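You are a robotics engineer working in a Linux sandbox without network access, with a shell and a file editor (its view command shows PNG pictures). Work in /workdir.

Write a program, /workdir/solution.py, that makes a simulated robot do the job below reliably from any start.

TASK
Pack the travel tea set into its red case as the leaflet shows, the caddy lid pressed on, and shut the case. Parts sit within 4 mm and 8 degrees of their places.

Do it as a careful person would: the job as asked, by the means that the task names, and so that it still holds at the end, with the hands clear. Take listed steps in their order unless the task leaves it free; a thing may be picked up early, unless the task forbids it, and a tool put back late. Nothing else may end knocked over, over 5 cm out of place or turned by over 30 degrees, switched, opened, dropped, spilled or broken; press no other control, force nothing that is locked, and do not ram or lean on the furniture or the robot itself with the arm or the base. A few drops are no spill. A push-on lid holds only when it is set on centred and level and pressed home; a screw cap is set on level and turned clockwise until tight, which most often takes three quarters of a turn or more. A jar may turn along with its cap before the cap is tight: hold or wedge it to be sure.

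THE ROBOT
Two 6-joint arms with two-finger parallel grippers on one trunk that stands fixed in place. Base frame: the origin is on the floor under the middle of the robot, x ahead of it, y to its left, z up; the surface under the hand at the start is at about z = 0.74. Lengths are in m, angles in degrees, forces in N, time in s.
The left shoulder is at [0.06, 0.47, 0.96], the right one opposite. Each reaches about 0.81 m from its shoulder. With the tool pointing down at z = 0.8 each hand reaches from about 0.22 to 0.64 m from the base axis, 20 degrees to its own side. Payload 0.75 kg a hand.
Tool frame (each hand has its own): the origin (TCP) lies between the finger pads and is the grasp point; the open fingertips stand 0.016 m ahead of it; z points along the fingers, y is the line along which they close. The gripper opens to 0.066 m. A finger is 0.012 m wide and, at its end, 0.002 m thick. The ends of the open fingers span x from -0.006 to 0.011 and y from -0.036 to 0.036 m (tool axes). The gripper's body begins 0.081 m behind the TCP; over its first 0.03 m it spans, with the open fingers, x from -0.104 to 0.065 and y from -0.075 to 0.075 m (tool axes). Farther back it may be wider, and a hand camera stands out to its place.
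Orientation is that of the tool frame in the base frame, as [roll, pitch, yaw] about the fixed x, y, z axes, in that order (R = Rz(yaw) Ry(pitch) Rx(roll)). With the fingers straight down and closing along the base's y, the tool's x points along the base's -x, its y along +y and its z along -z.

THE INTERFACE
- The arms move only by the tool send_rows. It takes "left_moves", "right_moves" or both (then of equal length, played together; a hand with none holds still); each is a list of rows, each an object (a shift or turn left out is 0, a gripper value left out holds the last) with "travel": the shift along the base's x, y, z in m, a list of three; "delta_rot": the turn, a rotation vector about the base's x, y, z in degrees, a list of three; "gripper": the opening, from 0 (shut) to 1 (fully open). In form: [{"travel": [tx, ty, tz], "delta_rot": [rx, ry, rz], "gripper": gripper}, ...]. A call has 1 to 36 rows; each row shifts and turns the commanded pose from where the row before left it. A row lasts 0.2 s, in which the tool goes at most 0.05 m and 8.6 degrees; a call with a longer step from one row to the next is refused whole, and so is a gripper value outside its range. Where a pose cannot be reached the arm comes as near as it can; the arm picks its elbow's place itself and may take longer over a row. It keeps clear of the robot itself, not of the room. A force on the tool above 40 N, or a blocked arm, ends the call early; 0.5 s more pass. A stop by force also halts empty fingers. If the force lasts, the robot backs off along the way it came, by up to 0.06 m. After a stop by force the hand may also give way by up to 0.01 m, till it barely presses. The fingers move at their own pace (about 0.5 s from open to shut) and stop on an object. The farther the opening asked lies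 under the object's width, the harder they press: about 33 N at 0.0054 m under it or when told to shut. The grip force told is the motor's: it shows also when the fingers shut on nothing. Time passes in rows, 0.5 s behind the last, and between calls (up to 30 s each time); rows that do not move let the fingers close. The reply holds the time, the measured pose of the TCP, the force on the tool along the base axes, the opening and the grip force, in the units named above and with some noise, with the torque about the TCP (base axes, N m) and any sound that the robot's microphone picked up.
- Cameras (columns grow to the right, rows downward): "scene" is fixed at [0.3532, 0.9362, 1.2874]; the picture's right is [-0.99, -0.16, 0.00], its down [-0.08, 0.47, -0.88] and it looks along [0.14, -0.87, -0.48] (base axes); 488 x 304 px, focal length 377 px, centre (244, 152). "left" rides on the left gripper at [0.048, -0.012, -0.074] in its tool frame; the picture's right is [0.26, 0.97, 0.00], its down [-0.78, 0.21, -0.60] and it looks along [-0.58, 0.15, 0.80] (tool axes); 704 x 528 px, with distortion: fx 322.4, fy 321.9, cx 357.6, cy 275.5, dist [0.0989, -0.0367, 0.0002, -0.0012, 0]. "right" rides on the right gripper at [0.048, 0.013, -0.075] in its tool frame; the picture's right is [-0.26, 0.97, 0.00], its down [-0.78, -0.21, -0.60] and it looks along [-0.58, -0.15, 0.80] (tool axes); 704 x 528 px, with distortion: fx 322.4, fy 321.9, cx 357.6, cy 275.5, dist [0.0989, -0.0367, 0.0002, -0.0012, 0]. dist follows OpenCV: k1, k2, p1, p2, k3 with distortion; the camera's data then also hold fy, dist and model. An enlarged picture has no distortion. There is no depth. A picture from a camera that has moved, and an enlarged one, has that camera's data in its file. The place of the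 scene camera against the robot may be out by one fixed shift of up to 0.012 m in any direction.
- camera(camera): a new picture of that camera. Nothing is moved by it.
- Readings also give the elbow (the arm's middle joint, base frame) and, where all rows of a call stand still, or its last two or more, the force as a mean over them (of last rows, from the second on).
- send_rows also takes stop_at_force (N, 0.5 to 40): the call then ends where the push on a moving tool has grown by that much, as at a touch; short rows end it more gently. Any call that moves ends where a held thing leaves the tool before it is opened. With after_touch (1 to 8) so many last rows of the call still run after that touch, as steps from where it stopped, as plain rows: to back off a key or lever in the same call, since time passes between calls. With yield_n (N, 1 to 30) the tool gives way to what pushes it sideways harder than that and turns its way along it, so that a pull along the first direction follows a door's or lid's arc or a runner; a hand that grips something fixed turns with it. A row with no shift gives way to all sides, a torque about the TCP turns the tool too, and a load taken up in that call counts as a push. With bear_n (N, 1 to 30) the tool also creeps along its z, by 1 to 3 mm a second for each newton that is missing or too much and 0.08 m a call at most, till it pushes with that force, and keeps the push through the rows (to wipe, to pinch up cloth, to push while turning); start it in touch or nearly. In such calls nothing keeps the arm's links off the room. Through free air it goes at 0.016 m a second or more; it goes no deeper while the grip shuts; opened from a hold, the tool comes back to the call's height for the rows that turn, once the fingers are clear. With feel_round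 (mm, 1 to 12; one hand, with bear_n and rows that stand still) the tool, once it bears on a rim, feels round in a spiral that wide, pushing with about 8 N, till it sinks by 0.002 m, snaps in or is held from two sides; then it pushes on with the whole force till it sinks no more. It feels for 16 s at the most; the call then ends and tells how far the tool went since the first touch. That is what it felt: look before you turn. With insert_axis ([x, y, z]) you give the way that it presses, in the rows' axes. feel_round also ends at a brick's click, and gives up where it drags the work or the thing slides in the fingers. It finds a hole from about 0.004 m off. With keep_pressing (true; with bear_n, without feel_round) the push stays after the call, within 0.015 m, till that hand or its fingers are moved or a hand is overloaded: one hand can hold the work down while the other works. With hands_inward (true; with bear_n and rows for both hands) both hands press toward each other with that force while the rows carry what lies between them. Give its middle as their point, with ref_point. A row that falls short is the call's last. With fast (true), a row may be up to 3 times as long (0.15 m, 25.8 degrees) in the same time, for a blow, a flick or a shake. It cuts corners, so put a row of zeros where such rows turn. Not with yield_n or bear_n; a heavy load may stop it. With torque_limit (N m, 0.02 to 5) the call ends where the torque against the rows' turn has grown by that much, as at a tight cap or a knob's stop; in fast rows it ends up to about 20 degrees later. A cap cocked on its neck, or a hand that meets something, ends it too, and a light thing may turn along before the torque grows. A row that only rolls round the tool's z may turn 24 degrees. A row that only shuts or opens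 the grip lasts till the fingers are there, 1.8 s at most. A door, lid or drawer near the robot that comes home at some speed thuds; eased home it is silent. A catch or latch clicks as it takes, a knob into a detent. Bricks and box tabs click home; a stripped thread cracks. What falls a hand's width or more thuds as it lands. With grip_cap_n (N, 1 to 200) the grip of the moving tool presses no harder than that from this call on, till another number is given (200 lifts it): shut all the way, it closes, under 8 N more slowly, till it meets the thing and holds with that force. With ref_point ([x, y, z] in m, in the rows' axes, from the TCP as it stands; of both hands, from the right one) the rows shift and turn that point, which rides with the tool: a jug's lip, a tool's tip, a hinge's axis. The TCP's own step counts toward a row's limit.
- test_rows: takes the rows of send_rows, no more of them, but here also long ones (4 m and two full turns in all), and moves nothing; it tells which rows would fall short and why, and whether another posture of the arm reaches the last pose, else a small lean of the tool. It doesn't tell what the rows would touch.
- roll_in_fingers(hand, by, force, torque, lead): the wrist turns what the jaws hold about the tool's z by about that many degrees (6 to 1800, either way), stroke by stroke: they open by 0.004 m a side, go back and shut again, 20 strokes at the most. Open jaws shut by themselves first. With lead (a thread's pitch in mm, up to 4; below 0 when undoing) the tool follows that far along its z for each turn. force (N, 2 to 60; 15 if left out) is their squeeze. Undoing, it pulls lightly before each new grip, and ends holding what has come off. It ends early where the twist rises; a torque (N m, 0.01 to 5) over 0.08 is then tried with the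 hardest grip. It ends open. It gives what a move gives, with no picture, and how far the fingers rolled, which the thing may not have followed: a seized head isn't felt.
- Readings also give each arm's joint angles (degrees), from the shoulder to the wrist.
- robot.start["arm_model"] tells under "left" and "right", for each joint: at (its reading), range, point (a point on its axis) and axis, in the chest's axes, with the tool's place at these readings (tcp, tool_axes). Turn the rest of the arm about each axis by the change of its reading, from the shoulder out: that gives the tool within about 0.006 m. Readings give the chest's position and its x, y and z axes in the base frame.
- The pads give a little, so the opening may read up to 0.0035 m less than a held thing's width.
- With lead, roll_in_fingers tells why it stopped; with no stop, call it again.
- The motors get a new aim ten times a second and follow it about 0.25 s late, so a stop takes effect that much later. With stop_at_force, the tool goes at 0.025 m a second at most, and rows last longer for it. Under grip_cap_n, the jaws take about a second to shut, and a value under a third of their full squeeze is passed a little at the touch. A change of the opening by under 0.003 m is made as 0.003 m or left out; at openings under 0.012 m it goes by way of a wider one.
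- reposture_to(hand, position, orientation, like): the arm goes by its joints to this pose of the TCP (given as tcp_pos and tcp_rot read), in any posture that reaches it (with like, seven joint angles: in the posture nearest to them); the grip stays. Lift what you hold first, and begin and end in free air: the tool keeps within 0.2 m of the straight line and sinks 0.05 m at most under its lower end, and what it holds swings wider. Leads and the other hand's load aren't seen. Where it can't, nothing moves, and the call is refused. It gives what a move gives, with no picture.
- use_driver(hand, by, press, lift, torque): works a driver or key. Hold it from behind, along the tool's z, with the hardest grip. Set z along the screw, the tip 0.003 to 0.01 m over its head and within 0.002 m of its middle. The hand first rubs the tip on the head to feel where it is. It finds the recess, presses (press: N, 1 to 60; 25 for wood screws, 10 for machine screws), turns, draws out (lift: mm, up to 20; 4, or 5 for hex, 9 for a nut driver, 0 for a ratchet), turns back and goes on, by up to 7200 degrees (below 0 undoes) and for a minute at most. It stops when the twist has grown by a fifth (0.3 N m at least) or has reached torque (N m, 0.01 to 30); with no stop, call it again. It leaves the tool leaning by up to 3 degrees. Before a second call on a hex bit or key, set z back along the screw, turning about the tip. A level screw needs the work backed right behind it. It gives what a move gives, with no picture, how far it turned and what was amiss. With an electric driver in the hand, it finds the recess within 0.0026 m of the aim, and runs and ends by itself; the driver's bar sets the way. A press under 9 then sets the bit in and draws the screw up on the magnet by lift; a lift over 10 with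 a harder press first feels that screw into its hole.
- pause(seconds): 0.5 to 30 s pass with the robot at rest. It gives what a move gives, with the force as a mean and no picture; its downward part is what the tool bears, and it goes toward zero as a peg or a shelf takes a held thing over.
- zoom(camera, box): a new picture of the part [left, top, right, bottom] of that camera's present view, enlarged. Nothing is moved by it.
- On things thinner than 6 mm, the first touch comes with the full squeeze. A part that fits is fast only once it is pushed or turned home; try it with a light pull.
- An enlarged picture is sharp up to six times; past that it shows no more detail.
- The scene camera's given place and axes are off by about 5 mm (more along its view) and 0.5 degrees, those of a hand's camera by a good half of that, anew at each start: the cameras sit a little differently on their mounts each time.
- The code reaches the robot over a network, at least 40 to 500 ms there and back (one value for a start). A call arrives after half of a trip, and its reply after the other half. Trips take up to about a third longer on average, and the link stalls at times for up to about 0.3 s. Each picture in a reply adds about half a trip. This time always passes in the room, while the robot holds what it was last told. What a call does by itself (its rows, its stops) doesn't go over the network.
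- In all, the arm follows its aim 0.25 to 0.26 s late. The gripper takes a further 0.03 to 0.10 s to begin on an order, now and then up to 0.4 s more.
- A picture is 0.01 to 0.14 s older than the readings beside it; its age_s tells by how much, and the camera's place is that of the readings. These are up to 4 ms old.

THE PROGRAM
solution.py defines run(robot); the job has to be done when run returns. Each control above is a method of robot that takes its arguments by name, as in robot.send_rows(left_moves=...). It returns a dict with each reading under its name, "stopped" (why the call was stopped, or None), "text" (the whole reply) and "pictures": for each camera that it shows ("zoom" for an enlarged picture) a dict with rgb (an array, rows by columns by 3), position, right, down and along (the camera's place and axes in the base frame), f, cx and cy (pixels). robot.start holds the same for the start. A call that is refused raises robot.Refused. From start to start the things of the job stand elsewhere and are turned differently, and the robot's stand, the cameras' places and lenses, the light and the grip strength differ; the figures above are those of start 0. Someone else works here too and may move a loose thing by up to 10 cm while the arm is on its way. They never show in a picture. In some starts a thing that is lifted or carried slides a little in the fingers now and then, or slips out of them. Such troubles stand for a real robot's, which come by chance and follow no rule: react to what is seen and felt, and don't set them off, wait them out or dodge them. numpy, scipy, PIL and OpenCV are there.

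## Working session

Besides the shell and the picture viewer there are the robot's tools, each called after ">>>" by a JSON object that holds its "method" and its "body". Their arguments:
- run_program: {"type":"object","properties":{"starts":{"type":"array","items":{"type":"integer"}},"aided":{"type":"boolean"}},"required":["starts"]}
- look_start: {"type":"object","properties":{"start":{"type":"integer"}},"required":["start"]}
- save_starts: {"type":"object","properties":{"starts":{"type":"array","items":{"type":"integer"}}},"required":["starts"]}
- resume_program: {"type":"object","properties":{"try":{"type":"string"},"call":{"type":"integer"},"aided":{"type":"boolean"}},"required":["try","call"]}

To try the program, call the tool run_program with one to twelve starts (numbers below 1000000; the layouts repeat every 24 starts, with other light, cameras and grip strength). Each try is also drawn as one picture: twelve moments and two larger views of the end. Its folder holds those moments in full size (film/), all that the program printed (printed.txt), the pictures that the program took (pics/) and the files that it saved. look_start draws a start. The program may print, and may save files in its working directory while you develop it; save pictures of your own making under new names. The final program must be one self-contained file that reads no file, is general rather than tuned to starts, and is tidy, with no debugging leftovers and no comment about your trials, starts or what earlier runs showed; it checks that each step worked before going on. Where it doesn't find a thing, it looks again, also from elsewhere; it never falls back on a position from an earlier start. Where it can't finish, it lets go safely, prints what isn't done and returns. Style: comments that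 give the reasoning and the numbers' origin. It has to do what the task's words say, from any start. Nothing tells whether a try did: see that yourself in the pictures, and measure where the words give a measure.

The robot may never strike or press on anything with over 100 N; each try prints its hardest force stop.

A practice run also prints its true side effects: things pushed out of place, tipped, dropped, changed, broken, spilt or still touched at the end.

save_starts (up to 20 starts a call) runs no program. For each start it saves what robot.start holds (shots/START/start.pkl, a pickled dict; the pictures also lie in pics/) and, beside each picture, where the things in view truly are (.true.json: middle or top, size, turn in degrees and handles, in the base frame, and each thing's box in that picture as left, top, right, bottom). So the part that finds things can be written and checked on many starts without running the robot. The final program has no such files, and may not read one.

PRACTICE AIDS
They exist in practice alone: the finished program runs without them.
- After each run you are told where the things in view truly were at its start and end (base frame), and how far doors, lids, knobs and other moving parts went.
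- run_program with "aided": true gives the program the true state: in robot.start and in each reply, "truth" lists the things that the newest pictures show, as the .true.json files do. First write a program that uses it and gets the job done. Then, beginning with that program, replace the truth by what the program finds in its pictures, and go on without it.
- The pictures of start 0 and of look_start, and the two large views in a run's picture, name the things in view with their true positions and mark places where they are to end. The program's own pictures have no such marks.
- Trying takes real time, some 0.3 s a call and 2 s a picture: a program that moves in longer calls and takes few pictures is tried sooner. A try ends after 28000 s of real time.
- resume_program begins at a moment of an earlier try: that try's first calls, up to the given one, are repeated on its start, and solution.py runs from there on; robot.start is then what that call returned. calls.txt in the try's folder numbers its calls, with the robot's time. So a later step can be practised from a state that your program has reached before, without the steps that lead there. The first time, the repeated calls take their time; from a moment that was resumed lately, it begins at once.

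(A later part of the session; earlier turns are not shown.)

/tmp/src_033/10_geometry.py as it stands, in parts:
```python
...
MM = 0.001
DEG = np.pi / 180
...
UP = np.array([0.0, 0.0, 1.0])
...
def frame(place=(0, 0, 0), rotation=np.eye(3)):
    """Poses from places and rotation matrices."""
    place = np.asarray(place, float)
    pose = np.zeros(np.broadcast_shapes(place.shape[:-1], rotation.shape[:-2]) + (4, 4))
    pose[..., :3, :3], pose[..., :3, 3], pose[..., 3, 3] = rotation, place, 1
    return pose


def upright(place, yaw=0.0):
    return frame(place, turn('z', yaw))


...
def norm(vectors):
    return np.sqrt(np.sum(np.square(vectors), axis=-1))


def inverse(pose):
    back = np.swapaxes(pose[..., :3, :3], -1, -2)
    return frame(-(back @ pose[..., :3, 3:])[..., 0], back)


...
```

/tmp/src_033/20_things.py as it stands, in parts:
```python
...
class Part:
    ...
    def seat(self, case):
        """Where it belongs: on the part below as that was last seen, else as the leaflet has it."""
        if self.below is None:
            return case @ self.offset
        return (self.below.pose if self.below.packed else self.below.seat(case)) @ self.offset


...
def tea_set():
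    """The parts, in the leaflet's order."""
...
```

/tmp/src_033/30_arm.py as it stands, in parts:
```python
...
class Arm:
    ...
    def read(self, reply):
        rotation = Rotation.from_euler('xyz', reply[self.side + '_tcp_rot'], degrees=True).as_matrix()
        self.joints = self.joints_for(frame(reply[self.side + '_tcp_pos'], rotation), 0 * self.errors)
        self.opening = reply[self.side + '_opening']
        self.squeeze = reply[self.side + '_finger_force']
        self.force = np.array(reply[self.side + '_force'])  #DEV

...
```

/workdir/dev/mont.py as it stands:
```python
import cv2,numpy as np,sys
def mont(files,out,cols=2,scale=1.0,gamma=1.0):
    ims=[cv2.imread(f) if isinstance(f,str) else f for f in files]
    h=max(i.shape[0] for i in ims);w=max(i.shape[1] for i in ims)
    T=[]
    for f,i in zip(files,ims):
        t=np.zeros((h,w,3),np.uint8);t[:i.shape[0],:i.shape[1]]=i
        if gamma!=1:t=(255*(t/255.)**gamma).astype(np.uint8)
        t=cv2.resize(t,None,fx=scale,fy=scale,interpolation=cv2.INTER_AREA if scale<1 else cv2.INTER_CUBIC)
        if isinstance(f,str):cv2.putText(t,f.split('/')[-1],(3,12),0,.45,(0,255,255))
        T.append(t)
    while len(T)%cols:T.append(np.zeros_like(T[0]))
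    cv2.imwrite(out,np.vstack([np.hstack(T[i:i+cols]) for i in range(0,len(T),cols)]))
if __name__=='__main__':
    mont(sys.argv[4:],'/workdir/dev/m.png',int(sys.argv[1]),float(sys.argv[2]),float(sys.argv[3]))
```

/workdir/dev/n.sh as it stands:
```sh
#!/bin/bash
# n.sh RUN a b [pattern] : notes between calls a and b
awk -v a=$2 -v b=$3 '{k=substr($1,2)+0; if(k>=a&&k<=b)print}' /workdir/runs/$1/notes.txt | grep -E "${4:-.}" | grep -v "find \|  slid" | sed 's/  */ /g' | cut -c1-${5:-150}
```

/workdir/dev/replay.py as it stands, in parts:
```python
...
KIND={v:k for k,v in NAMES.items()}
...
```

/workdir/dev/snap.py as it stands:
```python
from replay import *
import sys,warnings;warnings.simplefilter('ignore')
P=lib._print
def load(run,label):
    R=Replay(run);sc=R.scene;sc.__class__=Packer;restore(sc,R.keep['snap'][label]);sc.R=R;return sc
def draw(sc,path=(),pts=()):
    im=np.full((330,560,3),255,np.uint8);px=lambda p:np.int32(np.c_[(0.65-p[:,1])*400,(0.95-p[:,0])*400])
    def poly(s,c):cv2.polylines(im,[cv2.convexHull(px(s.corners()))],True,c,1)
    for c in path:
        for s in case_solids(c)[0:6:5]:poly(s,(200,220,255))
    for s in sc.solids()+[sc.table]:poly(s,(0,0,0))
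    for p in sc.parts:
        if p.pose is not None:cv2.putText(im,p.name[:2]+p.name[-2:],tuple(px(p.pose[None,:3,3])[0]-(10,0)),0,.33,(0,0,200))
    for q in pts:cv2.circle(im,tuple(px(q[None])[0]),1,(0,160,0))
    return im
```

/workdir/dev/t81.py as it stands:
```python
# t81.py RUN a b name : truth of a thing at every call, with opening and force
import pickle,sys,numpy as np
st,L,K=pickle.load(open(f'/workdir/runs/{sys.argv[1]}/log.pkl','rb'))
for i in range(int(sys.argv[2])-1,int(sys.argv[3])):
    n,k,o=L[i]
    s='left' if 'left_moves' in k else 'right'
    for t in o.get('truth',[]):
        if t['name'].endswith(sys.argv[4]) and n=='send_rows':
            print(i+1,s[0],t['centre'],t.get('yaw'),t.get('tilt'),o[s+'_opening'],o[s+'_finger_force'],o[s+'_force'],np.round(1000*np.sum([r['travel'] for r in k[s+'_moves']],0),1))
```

```bash
cd /workdir && cat dev/t86.py; python3 dev/t86.py 033 | cut -c1-220; cat dev/t87.py; cat dev/show.py
```

```text
# slips: part, height, outcome
from snap import *
for f in sorted(glob.glob('/workdir/runs/0[2-9]*_start*')):
    try:N=open(f+'/notes.txt').read()
    except OSError:continue
    if 'held thing left' not in N:continue
    st,L,K=pickle.load(open(f+'/log.pkl','rb'))
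    for c,(n,k,o) in enumerate(L):
        if o.get('stopped') and 'held thing left' in o['stopped']:
            name=[m for m in re.finditer(r'\[(\d+)\] plan (.*?) (left|right)',N) if int(m[1])<=c][-1];side=name[3];kind=name[2].rstrip(' 1234')
            T=[(j,t) for j in range(c,min(c+40,len(L))) for t in L[j][2].get('truth',[]) if KIND.get(t['name'])==kind]
            p0=next(L[j][2][side+'_tcp_pos'] for j in range(c-1,0,-1) if side+'_tcp_pos' in L[j][2])
            T=[x for x in T if norm(np.subtract(x[1]['centre'],o[side+'_tcp_pos'])[:2])<.15]
            P(f[14:],c,kind,o['stopped'][11:17],len(k[side+'_moves']),np.round(p0,3),np.round(o[side+'_tcp_pos'],3),*[(j,t['centre'],t.get('tilt',0)) for j,t in T[1:2]])
022_start3 204 scoop row 1  1 [ 0.635 -0.359  0.764] [ 0.636 -0.36   0.763] (205, [0.637, -0.343, 0.751], 57)
025_start16 310 strainer row 24 33 [ 0.374 -0.439  0.793] [ 0.372 -0.14   0.874] (311, [0.35, -0.164, 0.782], 0)
025_start17 218 cup row 4  5 [0.527 0.05  0.779] [0.521 0.05  0.783]
026_start37 507 strainer row 6  6 [ 0.604 -0.213  0.769] [ 0.603 -0.213  0.79 ] (508, [0.605, -0.211, 0.752], 0)
030_start35 118 tongs row 6  36 [0.596 0.404 0.786] [0.568 0.408 0.859] (119, [0.598, 0.451, 0.748], 180)
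030_start35 413 jug row 6  32 [0.33  0.267 0.83 ] [0.326 0.268 0.916] (414, [0.382, 0.191, 0.765], 85)
030_start36 221 teapot row 5  34 [ 0.324 -0.37   0.816] [ 0.341 -0.35   0.866] (222, [0.386, -0.358, 0.765], 80)
030_start41 213 cup row 3  7 [ 0.461 -0.007  0.776] [ 0.449 -0.01   0.778]
031_start42 291 jug row 6  6 [0.35  0.363 0.786] [0.35  0.363 0.807] (292, [0.354, 0.368, 0.764], 85)
033_start52 388 strainer row 1  1 [ 0.467 -0.054  0.839] [ 0.467 -0.054  0.837] (389, [0.466, -0.057, 0.843], 41)
033_start53 274 teapot row 5  36 [ 0.493 -0.399  0.813] [ 0.488 -0.36   0.863] (275, [0.487, -0.399, 0.769], 0)
033_start54 454 jug row 6  36 [0.328 0.299 0.826] [0.327 0.299 0.916]
033_start56 447 jug row 5  6 [0.336 0.066 0.809] [0.337 0.066 0.829] (448, [0.333, 0.061, 0.774], 0)
033_start57 90 tongs row 18 18 [0.417 0.122 0.856] [0.42  0.023 0.814] (91, [0.422, -0.003, 0.774], 3)
033_start57 267 teapot lid row 5  6 [ 0.356 -0.583  0.773] [ 0.355 -0.584  0.794] (268, [0.349, -0.593, 0.752], 0)
# t87.py RUN a b name : crops round a thing in the pictures between two calls
from snap import *
from mont import mont
ims=[]
for run,a,b,name in zip(*[iter(sys.argv[1:])]*4):
    R=Replay(run);t=[t for t in R.truth(int(a),int(b)) if t['name'].endswith(name)][-1];P(t)
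    for i in R.calls:
        if int(a)<=i<int(b):
            restore(R.scene,R.keep['snap'][i]);v=R.view(i);q=v.pixels(np.array(t['centre']));h=int(.06*322/norm(v.eye[:3,3]-t['centre']))
            if 0<q[0]<704 and 0<q[1]<528:
                im=cv2.resize(cv2.getRectSubPix(bright(v),(2*h,2*h),tuple(q)),(240,240),interpolation=cv2.INTER_CUBIC);cv2.putText(im,str(i),(3,14),0,.5,(0,255,255));ims.append(im)
mont(ims,'/workdir/dev/m.png',6)
# show.py RUN cols scale call[:x0,y0,x1,y1] ...   overlays of the fits made in those pictures
from replay import *
from mont import mont
import sys
R=Replay(sys.argv[1]);ims=[];sc=float(sys.argv[3])
for a in sys.argv[4:]:
    a,*box=a.split(':');i=max(c for c in R.calls if c<int(a));im=cv2.imread(R.file[i]);im=(255*(im/255)**.6).astype(np.uint8)
    x0,y0,x1,y1=map(int,box[0].split(',')) if box else (0,0,704,528)
    im=cv2.resize(im[y0:y1,x0:x1],None,fx=sc,fy=sc,interpolation=cv2.INTER_CUBIC if sc>1 else cv2.INTER_AREA)
    restore(R.scene,R.keep['snap'][i]);v=R.view(i)
    for c,label,pts,pose,hits,share in R.keep['fits']:
        if c==i:
            for q in (v.pixels(carry(pose,pts))+.5-(x0,y0))*sc-.5:cv2.circle(im,tuple(np.int32(np.round(q))),1,(0,255,0) if label in('held','case') else (0,0,255),-1)
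    cv2.putText(im,a,(3,14),0,.5,(0,255,255));ims.append(im)
mont(ims,'/workdir/dev/m.png',int(sys.argv[2]))
```

```bash
cd /workdir && bash dev/n.sh 033_start52 335 389 . 130 | grep -v " low "; python3 dev/t81.py 033_start52 340 470 jug | awk '{k=$3$4$5$6$7; if(k!=p)print; p=k}' | cut -c1-110; python3 dev/t81.py 033_start52 376 394 strainer | cut -c1-110
```

```text
[350] see case 47/47 [-0.3,-0.1,0.3,0.,-0.,-0.1] 
[354] see jug 407/472 [0.9,-0.6,0.,-0.,0.,0.2] 
[354] above jug 0.26 0.20 -90.14 [-91.] 
[354] ===== pack strainer t 534.50 
[354] plan strainer right cost=0.03 direct=0.03 grip=[0.,5.,0.] via=None
[357] see strainer 106/111 [0.,-0.3,1.2,0.,-0.,-0.] 
[364] see strainer 98/106 [0.3,-0.,0.2,0.,0.,0.] 
[365] opening 56.80 width 58.00 
[367] see held 92/95 [0.6,0.3,-0.3,-0.2,0.,0.] 
[369] see held 92/95 [-0.,-0.,0.1,0.1,0.,-0.] 
[369] see case 50/50 [0.7,1.2,-0.7,-0.,0.,0.] 
[369] see jug 69/85 [0.6,-0.6,0.,0.,0.,0.3] 
[389] STOPPED stopped in row 1 (right hand): the held thing left the tool; the commanded pose is now the measured one 
[389] PRINT Trouble: the right arm: stopped in row 1 (right hand): the held thing left the tool; the commanded pose is now the mea
340 l [0.456, -0.051, 0.789] -90.0 1 0.0548 29.4 [-0.4, 0.2, 3.3] [ 0.1 -0.4 -3. ]
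341 l [0.456, -0.051, 0.788] -90.0 1 0.0548 29.5 [-9.7, 18.2, 4.2] [ 0.1 -0.2 -2.1]
342 l [0.456, -0.051, 0.788] -90.0 0 0.0548 29.5 [-2.5, 4.7, 4.7] [-0.  -0.1 -0.9]
344 l [0.457, -0.051, 0.788] -91.0 0 0.0548 29.0 [-6.0, 8.4, 5.1] [-0.2  0.1 -0.8]
345 l [0.457, -0.052, 0.788] -91.0 0 0.0548 29.4 [1.2, -2.0, 6.3] [-0.4  0.1 -0.8]
346 l [0.457, -0.052, 0.788] -90.0 0 0.0548 29.9 [0.8, -2.3, -1.8] [ 4.1 -1.6 15.3]
347 l [0.457, -0.053, 0.787] -91.0 0 0.0658 0.1 [1.2, -3.3, -2.6] [0. 0. 0.]
385 r [0.457, -0.052, 0.788] -91.0 0 0.0568 30.5 [8.7, 8.4, 7.9] [-0.4 -0.6 -3. ]
388 r [0.457, -0.052, 0.787] -91.0 0 0.0568 31.2 [9.3, 9.8, 10.3] [-0.1 -0.3 -1. ]
389 r [0.457, -0.054, 0.788] -77.0 0 0.0478 1.1 [9.4, 9.7, 2.4] [-0.3 -0.3 -0.9]
390 r [0.457, -0.054, 0.787] -77.0 0 0.0478 0.6 [8.5, 7.2, -2.2] [1.7 1.7 8.8]
392 r [0.457, -0.053, 0.787] -79.0 0 0.0658 0.0 [2.1, 3.7, -0.4] [-102.8    5.8  124.1]
410 r [0.456, -0.052, 0.788] -79.0 0 0.0563 27.7 [3.8, 5.9, -0.4] [0. 0. 0.]
411 r [0.456, -0.052, 0.787] -79.0 0 0.0563 28.1 [5.1, 6.7, -0.7] [-1.6  0.5 36.6]
432 r [0.456, -0.052, 0.788] -79.0 0 0.0563 27.7 [-5.3, -4.1, 7.5] [-0.3  0.1 -0.9]
433 r [0.457, -0.052, 0.788] -79.0 0 0.0563 27.7 [1.1, -0.1, 8.5] [-0.4  0.1 -0.8]
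435 r [0.457, -0.051, 0.788] -79.0 0 0.0563 28.1 [6.9, 6.7, 11.5] [-0.8 -0.4 -1. ]
437 r [0.457, -0.051, 0.787] -79.0 0 0.0563 27.8 [9.2, 8.7, 10.3] [-1.  -0.6 -0.9]
439 r [0.457, -0.052, 0.787] -79.0 0 0.0563 28.1 [11.3, 9.7, 11.7] [-1.  -0.5 -0.8]
440 r [0.457, -0.052, 0.788] -79.0 0 0.0563 27.8 [10.4, 10.9, 10.9] [-0.9 -0.4 -0.9]
442 r [0.457, -0.052, 0.787] -79.0 0 0.066 0.1 [5.5, 6.2, -0.8] [0. 0. 0.]
376 r [0.463, -0.052, 0.833] 93.0 0 0.0568 30.5 [0.8, 0.7, 1.6] [-0.1  0.2 -1.5]
377 r [0.463, -0.052, 0.831] 93.0 1 0.0568 31.0 [7.8, 7.7, 1.4] [-0.1  0.1 -1.5]
378 r [0.462, -0.052, 0.831] 93.0 1 0.0568 30.4 [1.5, 0.4, 1.7] [ 0.  -0.1 -1.5]
379 r [0.463, -0.051, 0.831] 93.0 1 0.0568 30.5 [2.0, 2.9, 2.3] [ 0.1 -0.1 -1.5]
380 r [0.462, -0.052, 0.828] 93.0 1 0.0568 30.7 [6.7, 6.2, 2.9] [-0.4 -0.5 -1.5]
381 r [0.462, -0.052, 0.826] 93.0 1 0.0568 30.2 [5.4, 5.2, 3.4] [ 0.2  0.1 -3. ]
382 r [0.463, -0.052, 0.825] 93.0 1 0.0568 31.2 [3.9, 3.3, 3.6] [ 0.  -0.1 -3. ]
383 r [0.463, -0.052, 0.823] 93.0 1 0.0568 30.0 [3.4, 2.4, 3.7] [-0.2 -0.3 -3. ]
384 r [0.463, -0.051, 0.821] 93.0 1 0.0568 30.7 [1.9, 1.1, 3.6] [-0.1 -0.2 -3. ]
385 r [0.462, -0.052, 0.818] 93.0 0 0.0568 30.5 [8.7, 8.4, 7.9] [-0.4 -0.6 -3. ]
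386 r [0.462, -0.052, 0.818] 93.0 0 0.0568 29.7 [4.3, 4.5, 7.3] [-0.  -0.2 -1. ]
387 r [0.462, -0.052, 0.818] 93.0 0 0.0568 30.7 [4.1, 5.7, 8.8] [-0.1 -0.2 -1. ]
388 r [0.462, -0.052, 0.818] 93.0 0 0.0568 31.2 [9.3, 9.8, 10.3] [-0.1 -0.3 -1. ]
389 r [0.465, -0.058, 0.84] 76.0 41 0.0478 1.1 [9.4, 9.7, 2.4] [-0.3 -0.3 -0.9]
390 r [0.466, -0.057, 0.843] 76.0 41 0.0478 0.6 [8.5, 7.2, -2.2] [1.7 1.7 8.8]
391 r [0.467, -0.057, 0.897] 76.0 41 0.0478 0.5 [5.1, 5.4, -1.5] [-0.5 -1.2 52.9]
392 r [0.466, -0.054, 0.822] 86.0 11 0.0658 0.0 [2.1, 3.7, -0.4] [-102.8    5.8  124.1]
394 r [0.466, -0.054, 0.822] 86.0 11 0.0658 0.0 [-4.2, -4.6, -5.0] [ 14.9 -41.2   1.2]
```

```bash
cd /workdir && grep -n "=====\|plan " runs/033_start48/notes.txt | cut -c1-140 | tail -12; python3 dev/t81.py 033_start48 700 953 "tea caddy" | awk '{k=$3$4$5$7; if(k!=p)print; p=k}' | cut -c1-110 | head -60
```

```text
217:[500] ===== pack teapot lid t 717.10 
218:[500] plan teapot lid right cost=2.12 direct=2.12 grip=[0.,35.,0.] via=None
233:[545] ===== pack jug t 773.90 
234:[545] plan jug left cost=1.33 direct=1.33 grip=[60.,30.,0.] via=None
252:[594] ===== pack strainer t 836.40 
253:[594] plan strainer right cost=0.02 direct=0.02 grip=[0.,10.,0.] via=None
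267:[630] ===== pack caddy t 885.90 
268:[630] plan caddy right cost=2.31 direct=2.31 grip=[0.,40.,0.] via=None
282:[672] ===== pack stopper t 943.60 
283:[672] plan stopper left cost=5.89 direct=8.75 grip=[0.,-0.,0.] via=[0.34,0.16]
294:[704] plan stopper right cost=3.03 direct=3.03 grip=[0.,30.,0.] via=None
350:[813] plan stopper right cost=0.06 direct=0.06 grip=[0.,-0.,0.] via=None
700 l [0.471, -0.153, 0.784] 104.0 0 0.0128 28.3 [-0.1, 1.4, -1.4] [-1.1 -7.1 11.5]
730 r [0.472, -0.153, 0.784] 105.0 1 0.0128 28.5 [0.3, 2.1, 5.4] [-0.7 -0.7 -1.5]
731 r [0.471, -0.155, 0.793] 104.0 0 0.0128 29.0 [-5.6, -5.0, -3.7] [ 1.7  3.9 19.6]
733 r [0.47, -0.154, 0.784] 104.0 0 0.0128 28.9 [-7.6, -6.8, -1.0] [3.6 4.7 4.8]
744 r [0.471, -0.154, 0.784] 104.0 1 0.0128 28.5 [-2.3, -2.7, 5.8] [-0.1  0.9 -2.9]
745 r [0.472, -0.154, 0.785] 104.0 3 0.0128 29.1 [0.7, 0.2, 6.0] [-0.7  0.8 -2.5]
746 r [0.473, -0.153, 0.785] 104.0 3 0.0128 28.3 [3.8, 4.1, -0.4] [ 4.2  0.  10.2]
747 r [0.471, -0.154, 0.784] 104.0 0 0.0268 0.0 [5.4, 4.4, 0.0] [0. 0. 0.]
765 r [0.471, -0.155, 0.784] 104.0 0 0.0 24.8 [10.2, 7.7, 15.9] [-2.2 -1.4 -5.4]
825 r [0.469, -0.156, 0.811] 108.0 0 0.0126 27.2 [4.1, 3.5, -1.2] [-2.5 -1.8 26.3]
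827 r [0.476, -0.151, 0.812] 108.0 1 0.0126 27.9 [-9.0, -6.9, -2.5] [ 4.4  5.4 -0.4]
829 r [0.476, -0.149, 0.8] 108.0 2 0.0128 27.9 [-2.0, -1.4, 2.8] [ -1.4   1.1 -15.6]
831 r [0.476, -0.15, 0.8] 108.0 2 0.0128 27.5 [6.5, 4.2, 4.8] [-1.5 -1.7 -3. ]
832 r [0.476, -0.15, 0.8] 108.0 3 0.0128 27.3 [11.1, 7.3, 8.6] [-0.6 -0.6 -3. ]
841 r [0.476, -0.15, 0.8] 109.0 4 0.0128 27.9 [2.8, 0.6, 29.8] [-0.9 -0.1 -1.5]
844 r [0.475, -0.151, 0.799] 109.0 5 0.0128 27.4 [-1.9, -2.0, 3.3] [ 7.7  3.6 25.9]
846 r [0.476, -0.15, 0.8] 109.0 2 0.0128 27.4 [6.0, 4.6, 8.0] [ 0.9  3.  -1.5]
850 r [0.476, -0.15, 0.8] 109.0 3 0.0128 28.3 [8.2, 3.6, 18.9] [-1.  -0.1 -3. ]
856 r [0.476, -0.15, 0.8] 109.0 4 0.0128 27.8 [6.4, 2.3, 32.5] [-1.   0.1 -1.5]
858 r [0.476, -0.15, 0.799] 109.0 4 0.0128 27.7 [6.2, 1.0, 35.7] [-1.   0.  -1.5]
859 r [0.476, -0.15, 0.8] 109.0 3 0.0128 27.7 [-2.3, -2.4, 5.9] [10.1  0.6 26.5]
861 r [0.475, -0.151, 0.799] 109.0 6 0.0128 27.3 [-10.8, -7.2, 5.0] [-2.1  0.8 -0.8]
864 r [0.475, -0.15, 0.799] 109.0 5 0.0128 27.4 [-5.8, -7.1, 19.5] [ 0.3  1.  -3. ]
865 r [0.475, -0.15, 0.799] 109.0 4 0.0128 27.4 [-4.2, -4.7, 22.0] [-0.   0.8 -3. ]
866 r [0.476, -0.15, 0.799] 109.0 4 0.0128 28.1 [-3.9, -4.7, 24.7] [-0.5  0.5 -3. ]
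867 r [0.476, -0.149, 0.8] 109.0 2 0.0128 27.5 [-2.7, -4.1, 27.7] [-1.   0.2 -3. ]
868 r [0.477, -0.149, 0.8] 109.0 0 0.0128 28.1 [6.5, 2.5, 31.9] [-1.  -0.5 -3. ]
870 r [0.477, -0.149, 0.8] 109.0 1 0.0128 28.2 [8.5, 4.5, 33.8] [-1.  -1.  -1.5]
874 r [0.476, -0.15, 0.799] 109.0 5 0.0128 27.9 [11.5, 7.1, 9.9] [ 7.3  3.1 28.7]
876 r [0.476, -0.149, 0.8] 109.0 3 0.0128 28.0 [-5.2, -6.3, 6.6] [ 0.4  2.4 -0.5]
879 r [0.476, -0.149, 0.799] 109.0 3 0.0128 27.7 [9.4, 4.2, 19.9] [-1.  0. -3.]
880 r [0.476, -0.149, 0.799] 109.0 4 0.0128 27.6 [7.9, 3.6, 21.8] [-0.8  0.1 -3. ]
883 r [0.476, -0.149, 0.799] 109.0 3 0.0128 27.5 [8.2, 2.5, 32.6] [-0.9  0.2 -3. ]
885 r [0.476, -0.149, 0.799] 109.0 4 0.0128 28.0 [8.7, 2.9, 34.2] [-1.  -0.1 -1.5]
891 r [0.475, -0.15, 0.799] 109.0 5 0.0128 27.6 [4.3, 1.1, 8.1] [-0.7  1.3 -0.9]
895 r [0.476, -0.15, 0.799] 109.0 5 0.0128 27.8 [5.1, 0.0, 21.9] [-0.3  0.8 -3. ]
896 r [0.476, -0.149, 0.799] 109.0 5 0.0128 28.3 [-6.4, -9.3, 23.4] [-0.4  0.6 -3. ]
897 r [0.476, -0.149, 0.8] 109.0 3 0.0128 28.0 [9.3, 3.2, 28.7] [-0.5  0.5 -3. ]
898 r [0.477, -0.149, 0.8] 109.0 2 0.0128 27.9 [9.8, 4.8, 30.2] [-1.  -0.6 -3. ]
899 r [0.476, -0.149, 0.8] 109.0 3 0.0128 28.1 [12.1, 4.6, 32.8] [-1.  -0.8 -1.5]
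900 r [0.476, -0.149, 0.799] 109.0 3 0.0128 27.8 [11.6, 5.8, 34.5] [-1.  -0.8 -1.5]
903 r [0.476, -0.149, 0.799] 109.0 4 0.0128 28.1 [13.9, 6.5, 36.6] [-1.  -0.6 -1.5]
904 r [0.475, -0.149, 0.799] 108.0 5 0.0128 27.8 [10.7, 5.7, 10.5] [ 7.3  0.8 28.2]
910 r [0.475, -0.149, 0.799] 108.0 4 0.0128 28.5 [-17.0, -15.4, 19.9] [ 0.3  0.4 -3. ]
912 r [0.476, -0.148, 0.799] 108.0 3 0.0128 27.7 [3.3, 0.4, 29.2] [-0.3 -0.1 -3. ]
913 r [0.476, -0.148, 0.8] 108.0 2 0.0128 27.8 [11.6, 6.5, 32.7] [-1.  -0.9 -3. ]
915 r [0.476, -0.148, 0.799] 108.0 3 0.0128 27.8 [13.3, 7.6, 33.0] [-1.  -1.  -1.5]
918 r [0.478, -0.147, 0.805] 108.0 4 0.0128 27.9 [-3.3, -2.5, -1.8] [1.7 1.3 8.1]
919 r [0.477, -0.146, 0.852] 108.0 4 0.0128 28.2 [23.1, 18.3, 0.4] [ 0.8 -0.6 56.2]
920 r [0.399, -0.084, 1.016] 67.0 30 0.0128 28.0 [2.9, 4.7, -1.4] [-98.3  43.5 155.3]
922 r [0.44, -0.298, 0.77] 66.0 1 0.0128 27.5 [4.3, 1.2, 0.0] [  66.6 -193.4 -276. ]
923 r [0.439, -0.298, 0.771] 66.0 0 0.0128 27.9 [-2.6, -1.0, -4.1] [2.8 1.1 5.6]
924 r [0.44, -0.298, 0.825] 66.0 1 0.0128 27.9 [1.2, 0.5, -2.0] [-2.6 -0.9 51.1]
925 r [0.419, -0.105, 1.002] 61.0 28 0.0128 28.2 [-0.5, 0.9, -2.4] [-39.2 171.8 183.4]
927 r [0.474, -0.303, 0.77] 71.0 0 0.0128 27.8 [-4.9, -1.1, 1.8] [  68.2 -181.3 -269.2]
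929 r [0.477, -0.303, 0.821] 71.0 0 0.0128 27.9 [7.3, 1.8, -1.4] [-1.3 -0.8 50.4]
930 r [0.387, -0.049, 1.0] 91.0 20 0.0128 27.6 [16.4, 15.2, 6.5] [-99.  233.4 186.2]
932 r [0.442, -0.288, 0.77] 64.0 1 0.0128 28.3 [-2.5, -1.0, -1.9] [  60.6 -218.2 -269.1]
933 r [0.441, -0.288, 0.771] 64.0 1 0.0128 27.9 [-1.9, -0.1, -2.7] [2.8 1.1 5.7]
934 r [0.442, -0.288, 0.824] 63.0 1 0.0128 28.0 [-4.9, -2.2, -2.7] [-2.1 -0.4 50.7]
```

```bash
cd /workdir && bash dev/n.sh 033_start48 655 830 . 120 | grep -v "  low\| low " | grep -v "push \(6\|10\|14\|18\|22\|26\|30\)"; python3 dev/t81.py 033_start48 720 826 "stopper" | awk '{k=$3$4$5$7; if(k!=p)print; p=k}' | cut -c1-110 | head -40;  python3 dev/t81.py 033_start48 720 826 "tea case" | awk '{k=$3$4$5$7; if(k!=p)print; p=k}' | cut -c1-60
```

```text
[672] see case 20/20 [2.6,-0.1,-0.,-0.,-0.,0.3] 
[672] see caddy 107/156 [-1.2,1.1,-0.,-0.,-0.,10.] 
[672] ===== pack stopper t 943.60 
[672] plan stopper left cost=5.89 direct=8.75 grip=[0.,-0.,0.] via=[0.34,0.16]
[674] see stopper 62/107 [0.,-0.3,0.4,0.,0.,-0.] 
[683] see stopper 83/100 [-0.4,0.2,-0.2,-0.,0.,-0.4] 
[684] opening 12.80 width 14.00 
[686] see held 63/70 [-0.5,-0.4,0.9,-0.2,0.2,0.] 
[689] see held 68/71 [0.2,-0.1,-0.5,-0.3,0.1,0.] 
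[699] aside [-0.62,-1.03,-0.46] 
[704] see stopper 100/109 [0.7,-0.5,-0.2,-0.,0.,0.] 
[704] plan stopper right cost=3.03 direct=3.03 grip=[0.,30.,0.] via=None
[707] see stopper 107/118 [0.3,0.3,-0.7,-0.,-0.,1.7] 
[714] see stopper 88/100 [0.,0.1,0.4,-0.,0.,0.] 
[715] opening 12.80 width 14.00 
[717] see held 70/77 [-0.4,-0.5,-0.4,-0.4,0.7,0.3] 
[719] see held 71/76 [-0.1,-0.,0.2,-0.2,-0.3,0.1] 
[719] see case 11/11 [-1.7,-0.1,-0.,-0.,0.,0.2] 
[719] see caddy 102/124 [-2.8,0.8,0.,0.,-0.,10.] 
[732] see held 63/76 [-0.6,-0.1,1.2,0.7,-10.2,-0.4] 
[732] see case 14/15 [-1.6,0.5,-0.1,0.,0.,0.] 
[732] see caddy 33/101 [-2.,-1.9,-0.,0.,0.,10.] 
[750] see case 15/15 [-2.,0.1,-0.1,0.,0.,-0.] 
[750] see stopper 57/117 [1.6,0.1,0.,-0.1,0.,-40.] 
[750] see stopper 73/118 [1.5,-1.1,4.1,4.,-1.3,-40.] 
[768] push 34 [7.5,5.1,29.4] [-2.45,-0.85,-4.52] 
[772] see case 56/56 [-1.6,0.5,-0.2,-0.1,0.,0.] 
[772] see stopper 99/113 [3.9,-2.3,0.,-0.,-0.,-40.] 
[787] push 34 [-0.3,0.2,30.3] [-0.75,-0.99,-0.45] 
[791] see case 54/56 [-0.3,-0.1,0.,-0.1,0.,-0.] 
[791] see stopper 92/111 [3.8,-2.4,0.,-0.,-0.,-40.] 
[809] push 34 [7.1,4.1,33.9] [0.37,0.08,-0.47] 
[813] see case 51/53 [0.2,0.1,-0.1,-0.1,0.,-0.] 
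[813] see stopper 100/112 [4.,-2.2,0.,-0.,0.,-40.] 
[813] plan stopper right cost=0.06 direct=0.06 grip=[0.,-0.,0.] via=None
[815] see stopper 90/111 [3.9,-2.5,0.,-0.,-0.,-40.] 
[823] see stopper 68/97 [3.7,-2.1,0.,-0.,-0.,-40.] 
[824] opening 12.80 width 14.00 
[826] see held 58/69 [0.5,-0.2,-2.1,-1.1,0.3,0.] 
[828] see held 59/70 [-0.1,0.2,0.1,-1.,-0.1,0.] 
[828] see case 33/33 [-0.2,0.1,0.2,-0.,0.,-0.] 
[828] see caddy 29/75 [-1.9,3.1,-0.,0.,0.,10.] 
720 r [0.473, -0.151, 0.83] 104.0 1 0.0128 29.3 [0.1, -0.5, -3.2] [ -2.8   3.5 -18.4]
721 r [0.473, -0.151, 0.831] 104.0 1 0.0128 29.2 [4.3, 5.0, 0.1] [-0.8 -1.  -3. ]
722 r [0.473, -0.151, 0.829] 104.0 1 0.0128 29.1 [5.4, 4.9, 0.2] [-0.9 -1.  -3. ]
723 r [0.473, -0.151, 0.828] 104.0 1 0.0128 29.0 [4.6, 4.9, 1.1] [-0.7 -1.  -1.9]
724 r [0.471, -0.153, 0.825] 104.0 1 0.0128 28.8 [4.1, 5.6, 1.4] [-0.6 -1.  -1.2]
727 r [0.472, -0.153, 0.825] 104.0 1 0.0128 28.8 [0.1, -0.8, 4.0] [ 0.2 -0.2 -1.5]
728 r [0.472, -0.152, 0.824] 104.0 1 0.0128 28.6 [-1.5, -0.8, 5.2] [-0.  -0.2 -1.5]
729 r [0.473, -0.152, 0.824] 104.0 1 0.0128 29.3 [-1.2, 1.2, 5.2] [-0.4 -0.4 -1.5]
730 r [0.473, -0.152, 0.823] 104.0 1 0.0128 28.5 [0.3, 2.1, 5.4] [-0.7 -0.7 -1.5]
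731 r [0.471, -0.155, 0.832] 104.0 1 0.0128 29.0 [-5.6, -5.0, -3.7] [ 1.7  3.9 19.6]
733 r [0.47, -0.151, 0.835] 103.0 10 0.0128 28.9 [-7.6, -6.8, -1.0] [3.6 4.7 4.8]
734 r [0.472, -0.151, 0.832] 104.0 9 0.0128 28.8 [-0.2, -0.1, -1.0] [ 0.6 -2.1 -2.6]
735 r [0.472, -0.15, 0.832] 104.0 9 0.0128 29.2 [1.7, 2.0, 0.9] [-0.7 -0.8 -3. ]
736 r [0.471, -0.151, 0.83] 104.0 9 0.0128 28.5 [4.4, 5.4, 1.6] [-1. -1. -3.]
737 r [0.47, -0.151, 0.827] 104.0 9 0.0128 28.5 [5.0, 4.6, 1.1] [-0.2 -1.  -2. ]
738 r [0.471, -0.152, 0.827] 104.0 9 0.0128 28.9 [4.4, 3.7, 2.7] [ 0.3 -0.9 -1.5]
740 r [0.471, -0.153, 0.826] 104.0 9 0.0128 28.7 [3.5, 3.1, 2.9] [-0.4 -0.4 -1.5]
741 r [0.47, -0.154, 0.824] 104.0 9 0.0128 28.5 [4.3, 4.3, 2.8] [-0.3 -0.2 -1.5]
742 r [0.47, -0.154, 0.823] 104.0 9 0.0128 28.6 [0.6, 1.5, 3.4] [ 0.4  0.4 -1.5]
743 r [0.471, -0.154, 0.821] 104.0 9 0.0128 29.1 [-2.6, -2.0, 3.8] [ 0.2  0.5 -1.5]
744 r [0.472, -0.154, 0.821] 104.0 9 0.0128 28.5 [-2.3, -2.7, 5.8] [-0.1  0.9 -2.9]
745 r [0.473, -0.153, 0.82] 104.0 7 0.0128 29.1 [0.7, 0.2, 6.0] [-0.7  0.8 -2.5]
746 r [0.474, -0.153, 0.82] 104.0 7 0.0128 28.3 [3.8, 4.1, -0.4] [ 4.2  0.  10.2]
747 r [0.471, -0.154, 0.819] 105.0 5 0.0268 0.0 [5.4, 4.4, 0.0] [0. 0. 0.]
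762 r [0.471, -0.155, 0.819] 105.0 5 0.0 25.1 [-1.1, -1.2, 1.8] [-2.  -1.2 -5.6]
763 r [0.47, -0.155, 0.818] 105.0 2 0.0 24.8 [2.7, 2.1, 7.9] [-2.1 -1.3 -5.5]
764 r [0.47, -0.155, 0.817] 105.0 0 0.0 25.0 [12.0, 8.7, 13.6] [-2.1 -1.3 -5.5]
824 r [0.471, -0.155, 0.817] 109.0 0 0.0128 27.6 [14.1, 10.1, 0.6] [0. 0. 0.]
825 r [0.468, -0.157, 0.845] 109.0 0 0.0126 27.2 [4.1, 3.5, -1.2] [-2.5 -1.8 26.3]
720 r [0.412, -0.07, 0.756] -90.0 0 0.0128 29.3 [0.1, -0.5, 
```

```bash
cd /workdir && cat > dev/t92.py <<'E'
# end offsets per part in the case frame over runs
from snap import *
import collections
R=collections.defaultdict(list)
for f in [f for r in sys.argv[1:] for f in sorted(glob.glob(f'/workdir/runs/{r}_start*'))]:
    if 'is packed' not in open(f+'/notes.txt').read():continue
    st,L,K=pickle.load(open(f+'/log.pkl','rb'));parts=tea_set();res=collections.defaultdict(list);a=K['marks']['inspect']
    for n,k,o in L[a-60:]:
        T=o.get('truth',[]);tc=[t for t in T if t['name']=='tea case']
        if not tc:continue
        case=upright((*tc[0]['centre'][:2],.77),tc[0]['yaw']*DEG)
        for t in T:
            if t['name'] not in KIND:continue
            c=upright(t['centre'],t['yaw']*DEG)@frame((0,{'clay teapot':.007,'porcelain jug':.005}.get(t['name'],0),0))
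            p=min((p for p in parts if p.kind==KIND[t['name']]),key=lambda p:norm((p.seat(case)-c)[:2,3]))
            off=(inverse(p.seat(case))@c)[:3,3]-p.height/2*UP
            if norm(off)<.008:res[p.name].append(off/MM)
    for k,v in res.items():R[k].append(np.mean(np.unique(np.round(v[-120:],2),axis=0),0))
for k,v in R.items():
    v=np.array(v);P('%-11s'%k,len(v),'mean',np.round(v.mean(0),1),'sd',np.round(v.std(0),1),'worst',np.round(np.sort(norm(v[:,:2]))[-3:],1))
E
python3 dev/t92.py 029 030 032 033; cat dev/snap.py dev/replay.py; sed -n 1,40p dev/t52.py
```

```text
teapot      24 mean [-0.1  0.4  0.5] sd [0.4 0.3 0. ] worst [0.9 1.1 1.1]
basket      24 mean [-0.6  0.8 -0.5] sd [0.7 0.7 0. ] worst [1.9 2.1 2.3]
teapot lid  24 mean [-0.8  1.   0.2] sd [1.  1.2 0. ] worst [2.7 3.  3.2]
jug         24 mean [-0.2  0.   0. ] sd [0.6 0.7 0. ] worst [1.3 1.3 1.3]
strainer    24 mean [-0.3  0.4  0. ] sd [0.8 0.7 0. ] worst [1.8 2.  2.1]
caddy       24 mean [-0.1  0.4  0. ] sd [0.6 0.7 0. ] worst [1.4 1.4 1.6]
stopper     23 mean [-0.2  0.6 -0.5] sd [0.8 1.  0. ] worst [2.  2.1 2.6]
cup 2       24 mean [0.1 0.3 0. ] sd [0.7 0.5 0. ] worst [1.2 1.7 1.7]
cup 1       24 mean [-0.1  0.5  0. ] sd [0.6 0.6 0. ] worst [1.5 1.6 1.8]
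tongs       24 mean [-0.3  0.9  0. ] sd [0.8 0.8 0. ] worst [1.8 1.9 2. ]
scoop       24 mean [0.5 1.2 0. ] sd [0.6 1.3 0. ] worst [2.6 2.8 3. ]
caddy lid   24 mean [-0.1  0.4  0. ] sd [0.6 0.7 0. ] worst [1.4 1.4 1.6]
cup 3       24 mean [0.1 0.  1.3] sd [0.6 0.7 0.4] worst [1.4 1.5 1.7]
cup 4       24 mean [0.2 0.  1.2] sd [0.7 0.7 0.3] worst [1.3 1.4 1.7]
from replay import *
import sys,warnings;warnings.simplefilter('ignore')
P=lib._print
def load(run,label):
    R=Replay(run);sc=R.scene;sc.__class__=Packer;restore(sc,R.keep['snap'][label]);sc.R=R;return sc
def draw(sc,path=(),pts=()):
    im=np.full((330,560,3),255,np.uint8);px=lambda p:np.int32(np.c_[(0.65-p[:,1])*400,(0.95-p[:,0])*400])
    def poly(s,c):cv2.polylines(im,[cv2.convexHull(px(s.corners()))],True,c,1)
    for c in path:
        for s in case_solids(c)[0:6:5]:poly(s,(200,220,255))
    for s in sc.solids()+[sc.table]:poly(s,(0,0,0))
    for p in sc.parts:
        if p.pose is not None:cv2.putText(im,p.name[:2]+p.name[-2:],tuple(px(p.pose[None,:3,3])[0]-(10,0)),0,.33,(0,0,200))
    for q in pts:cv2.circle(im,tuple(px(q[None])[0]),1,(0,160,0))
    return im
# offline replay of a run's pictures as View objects
import glob,pickle,cv2,numpy as np,re
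import lib
from lib import *
class Fake:
    Refused=Exception
    def __init__(s,start): s.start=start;s.rgb=None
    def camera(s,camera): return {'pictures':{camera:dict(s.pic,rgb=s.rgb)}}
class Replay:
    def __init__(s,folder):
        s.folder=folder=folder if '/' in folder else '/workdir/runs/'+folder
        s.start,s.log,s.keep=pickle.load(open(folder+'/log.pkl','rb'))
        for c,p in s.start['pictures'].items(): p['rgb']=cv2.imread(f'{folder}/pics/000_{c}.png')[...,::-1].copy()
        s.robot=Fake(s.start);s.scene=Scene(s.robot)
        s.arm={a.side:a for a in s.scene.arms}
        files=sorted((f for f in glob.glob(folder+'/pics/*.png') if '/000_' not in f),key=lambda f:int(re.findall(r'/(\d+)_\w+\.png',f)[0]))
        calls=[i for i,(n,k,o) in enumerate(s.log) if n in('camera','zoom')]
        s.file=dict(zip(calls,files));s.calls=calls
        if s.keep and 'errors' in s.keep:
            for a,e in zip(s.scene.arms,s.keep['errors']):a.errors=np.r_[e,np.zeros(len(a.errors)-len(e))]
            s.scene.case=s.keep['case']
    def reading(s,i):
        for j in range(i,-1,-1):
            if 'left_tcp_pos' in s.log[j][2]:return s.log[j][2]
        return s.start
    def view(s,i):
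        arm=s.arm[s.log[i][1]['camera']];arm.read(s.reading(i))
        s.robot.rgb=cv2.imread(s.file[i])[...,::-1].copy()
        s.robot.pic=s.log[i][2]['pictures'][arm.side]
        v=View(arm);v.rgb=s.robot.rgb;v.call=i;v.opening=arm.opening;return v
    def truth(s,lo=0,hi=None):
        out=[]
        for n,k,o in s.log[lo:hi]:
            for t in o.get('truth',[]):
                if not any(u['name']==t['name'] and np.allclose(u['centre'],t['centre'],atol=.004) for u in out):out.append(t)
        return out
def bright(v,g=.6): return (255*(v.rgb[...,::-1]/255)**g).astype(np.uint8).copy()
NAMES={'tongs':'bamboo tongs','scoop':'bamboo scoop','teapot':'clay teapot','basket':'infuser basket','teapot lid':'teapot lid','jug':'porcelain jug','strainer':'brass strainer','caddy':'small tea caddy','stopper':'caddy stopper','caddy lid':'caddy lid','cup':'small tea cup'}
KIND={v:k for k,v in NAMES.items()}
def true_poses(T):
    return [(KIND[t['name']],upright((*t['centre'][:2],t['foot_top_z'][0]),t['yaw']*DEG)@frame((0,{'clay teapot':.007,'porcelain jug':.005}.get(t['name'],0),0))) for t in T if t['name'] in KIND]
# dry planning of the whole job from a survey snapshot: t52.py RUN...
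from snap import *
def bring(sc,part,arm,grip,via):
    e=Rotation.from_matrix(grip[:3,:3]@DOWN).as_euler('ZYX',degrees=True)
    OUT.append(f"{part.name}{'>' if via is not None else ''}{arm.side[0].upper()}{-e[1]:.0f}"+(f"/{e[2]:.0f}" if abs(e[2])>1 else ''))
    part.pose=part.seat(sc.case) if via is None else via;sc.busy=arm
def stroke(sc,path):
    k=sc.plan_stroke(path)[3];sc.put_case(path[k-1]);OUT.append(f'STROKE{k}{fmt(sc.case[:2,3])}');return path[k:]
def press_home(sc,part):sc.plan_push(carry(part.pose,part.height*UP[None]),[part]);part.snapped=part.snaps
Packer.bring,Packer.stroke,Packer.press_home=bring,stroke,press_home
for run in sys.argv[1:]:
    OUT=[];sc=load(run,'place_case');t0=time.time()
    try:
        sc.place_case();sc.sort_cups()
        for p in sc.parts:sc.pack(p)
        OUT.append('lid%.1f'%sc.plan_lid()[0])
    except Trouble as t:OUT.append('FAIL '+str(t))
    P(run,round(time.time()-t0),', '.join(OUT))
```

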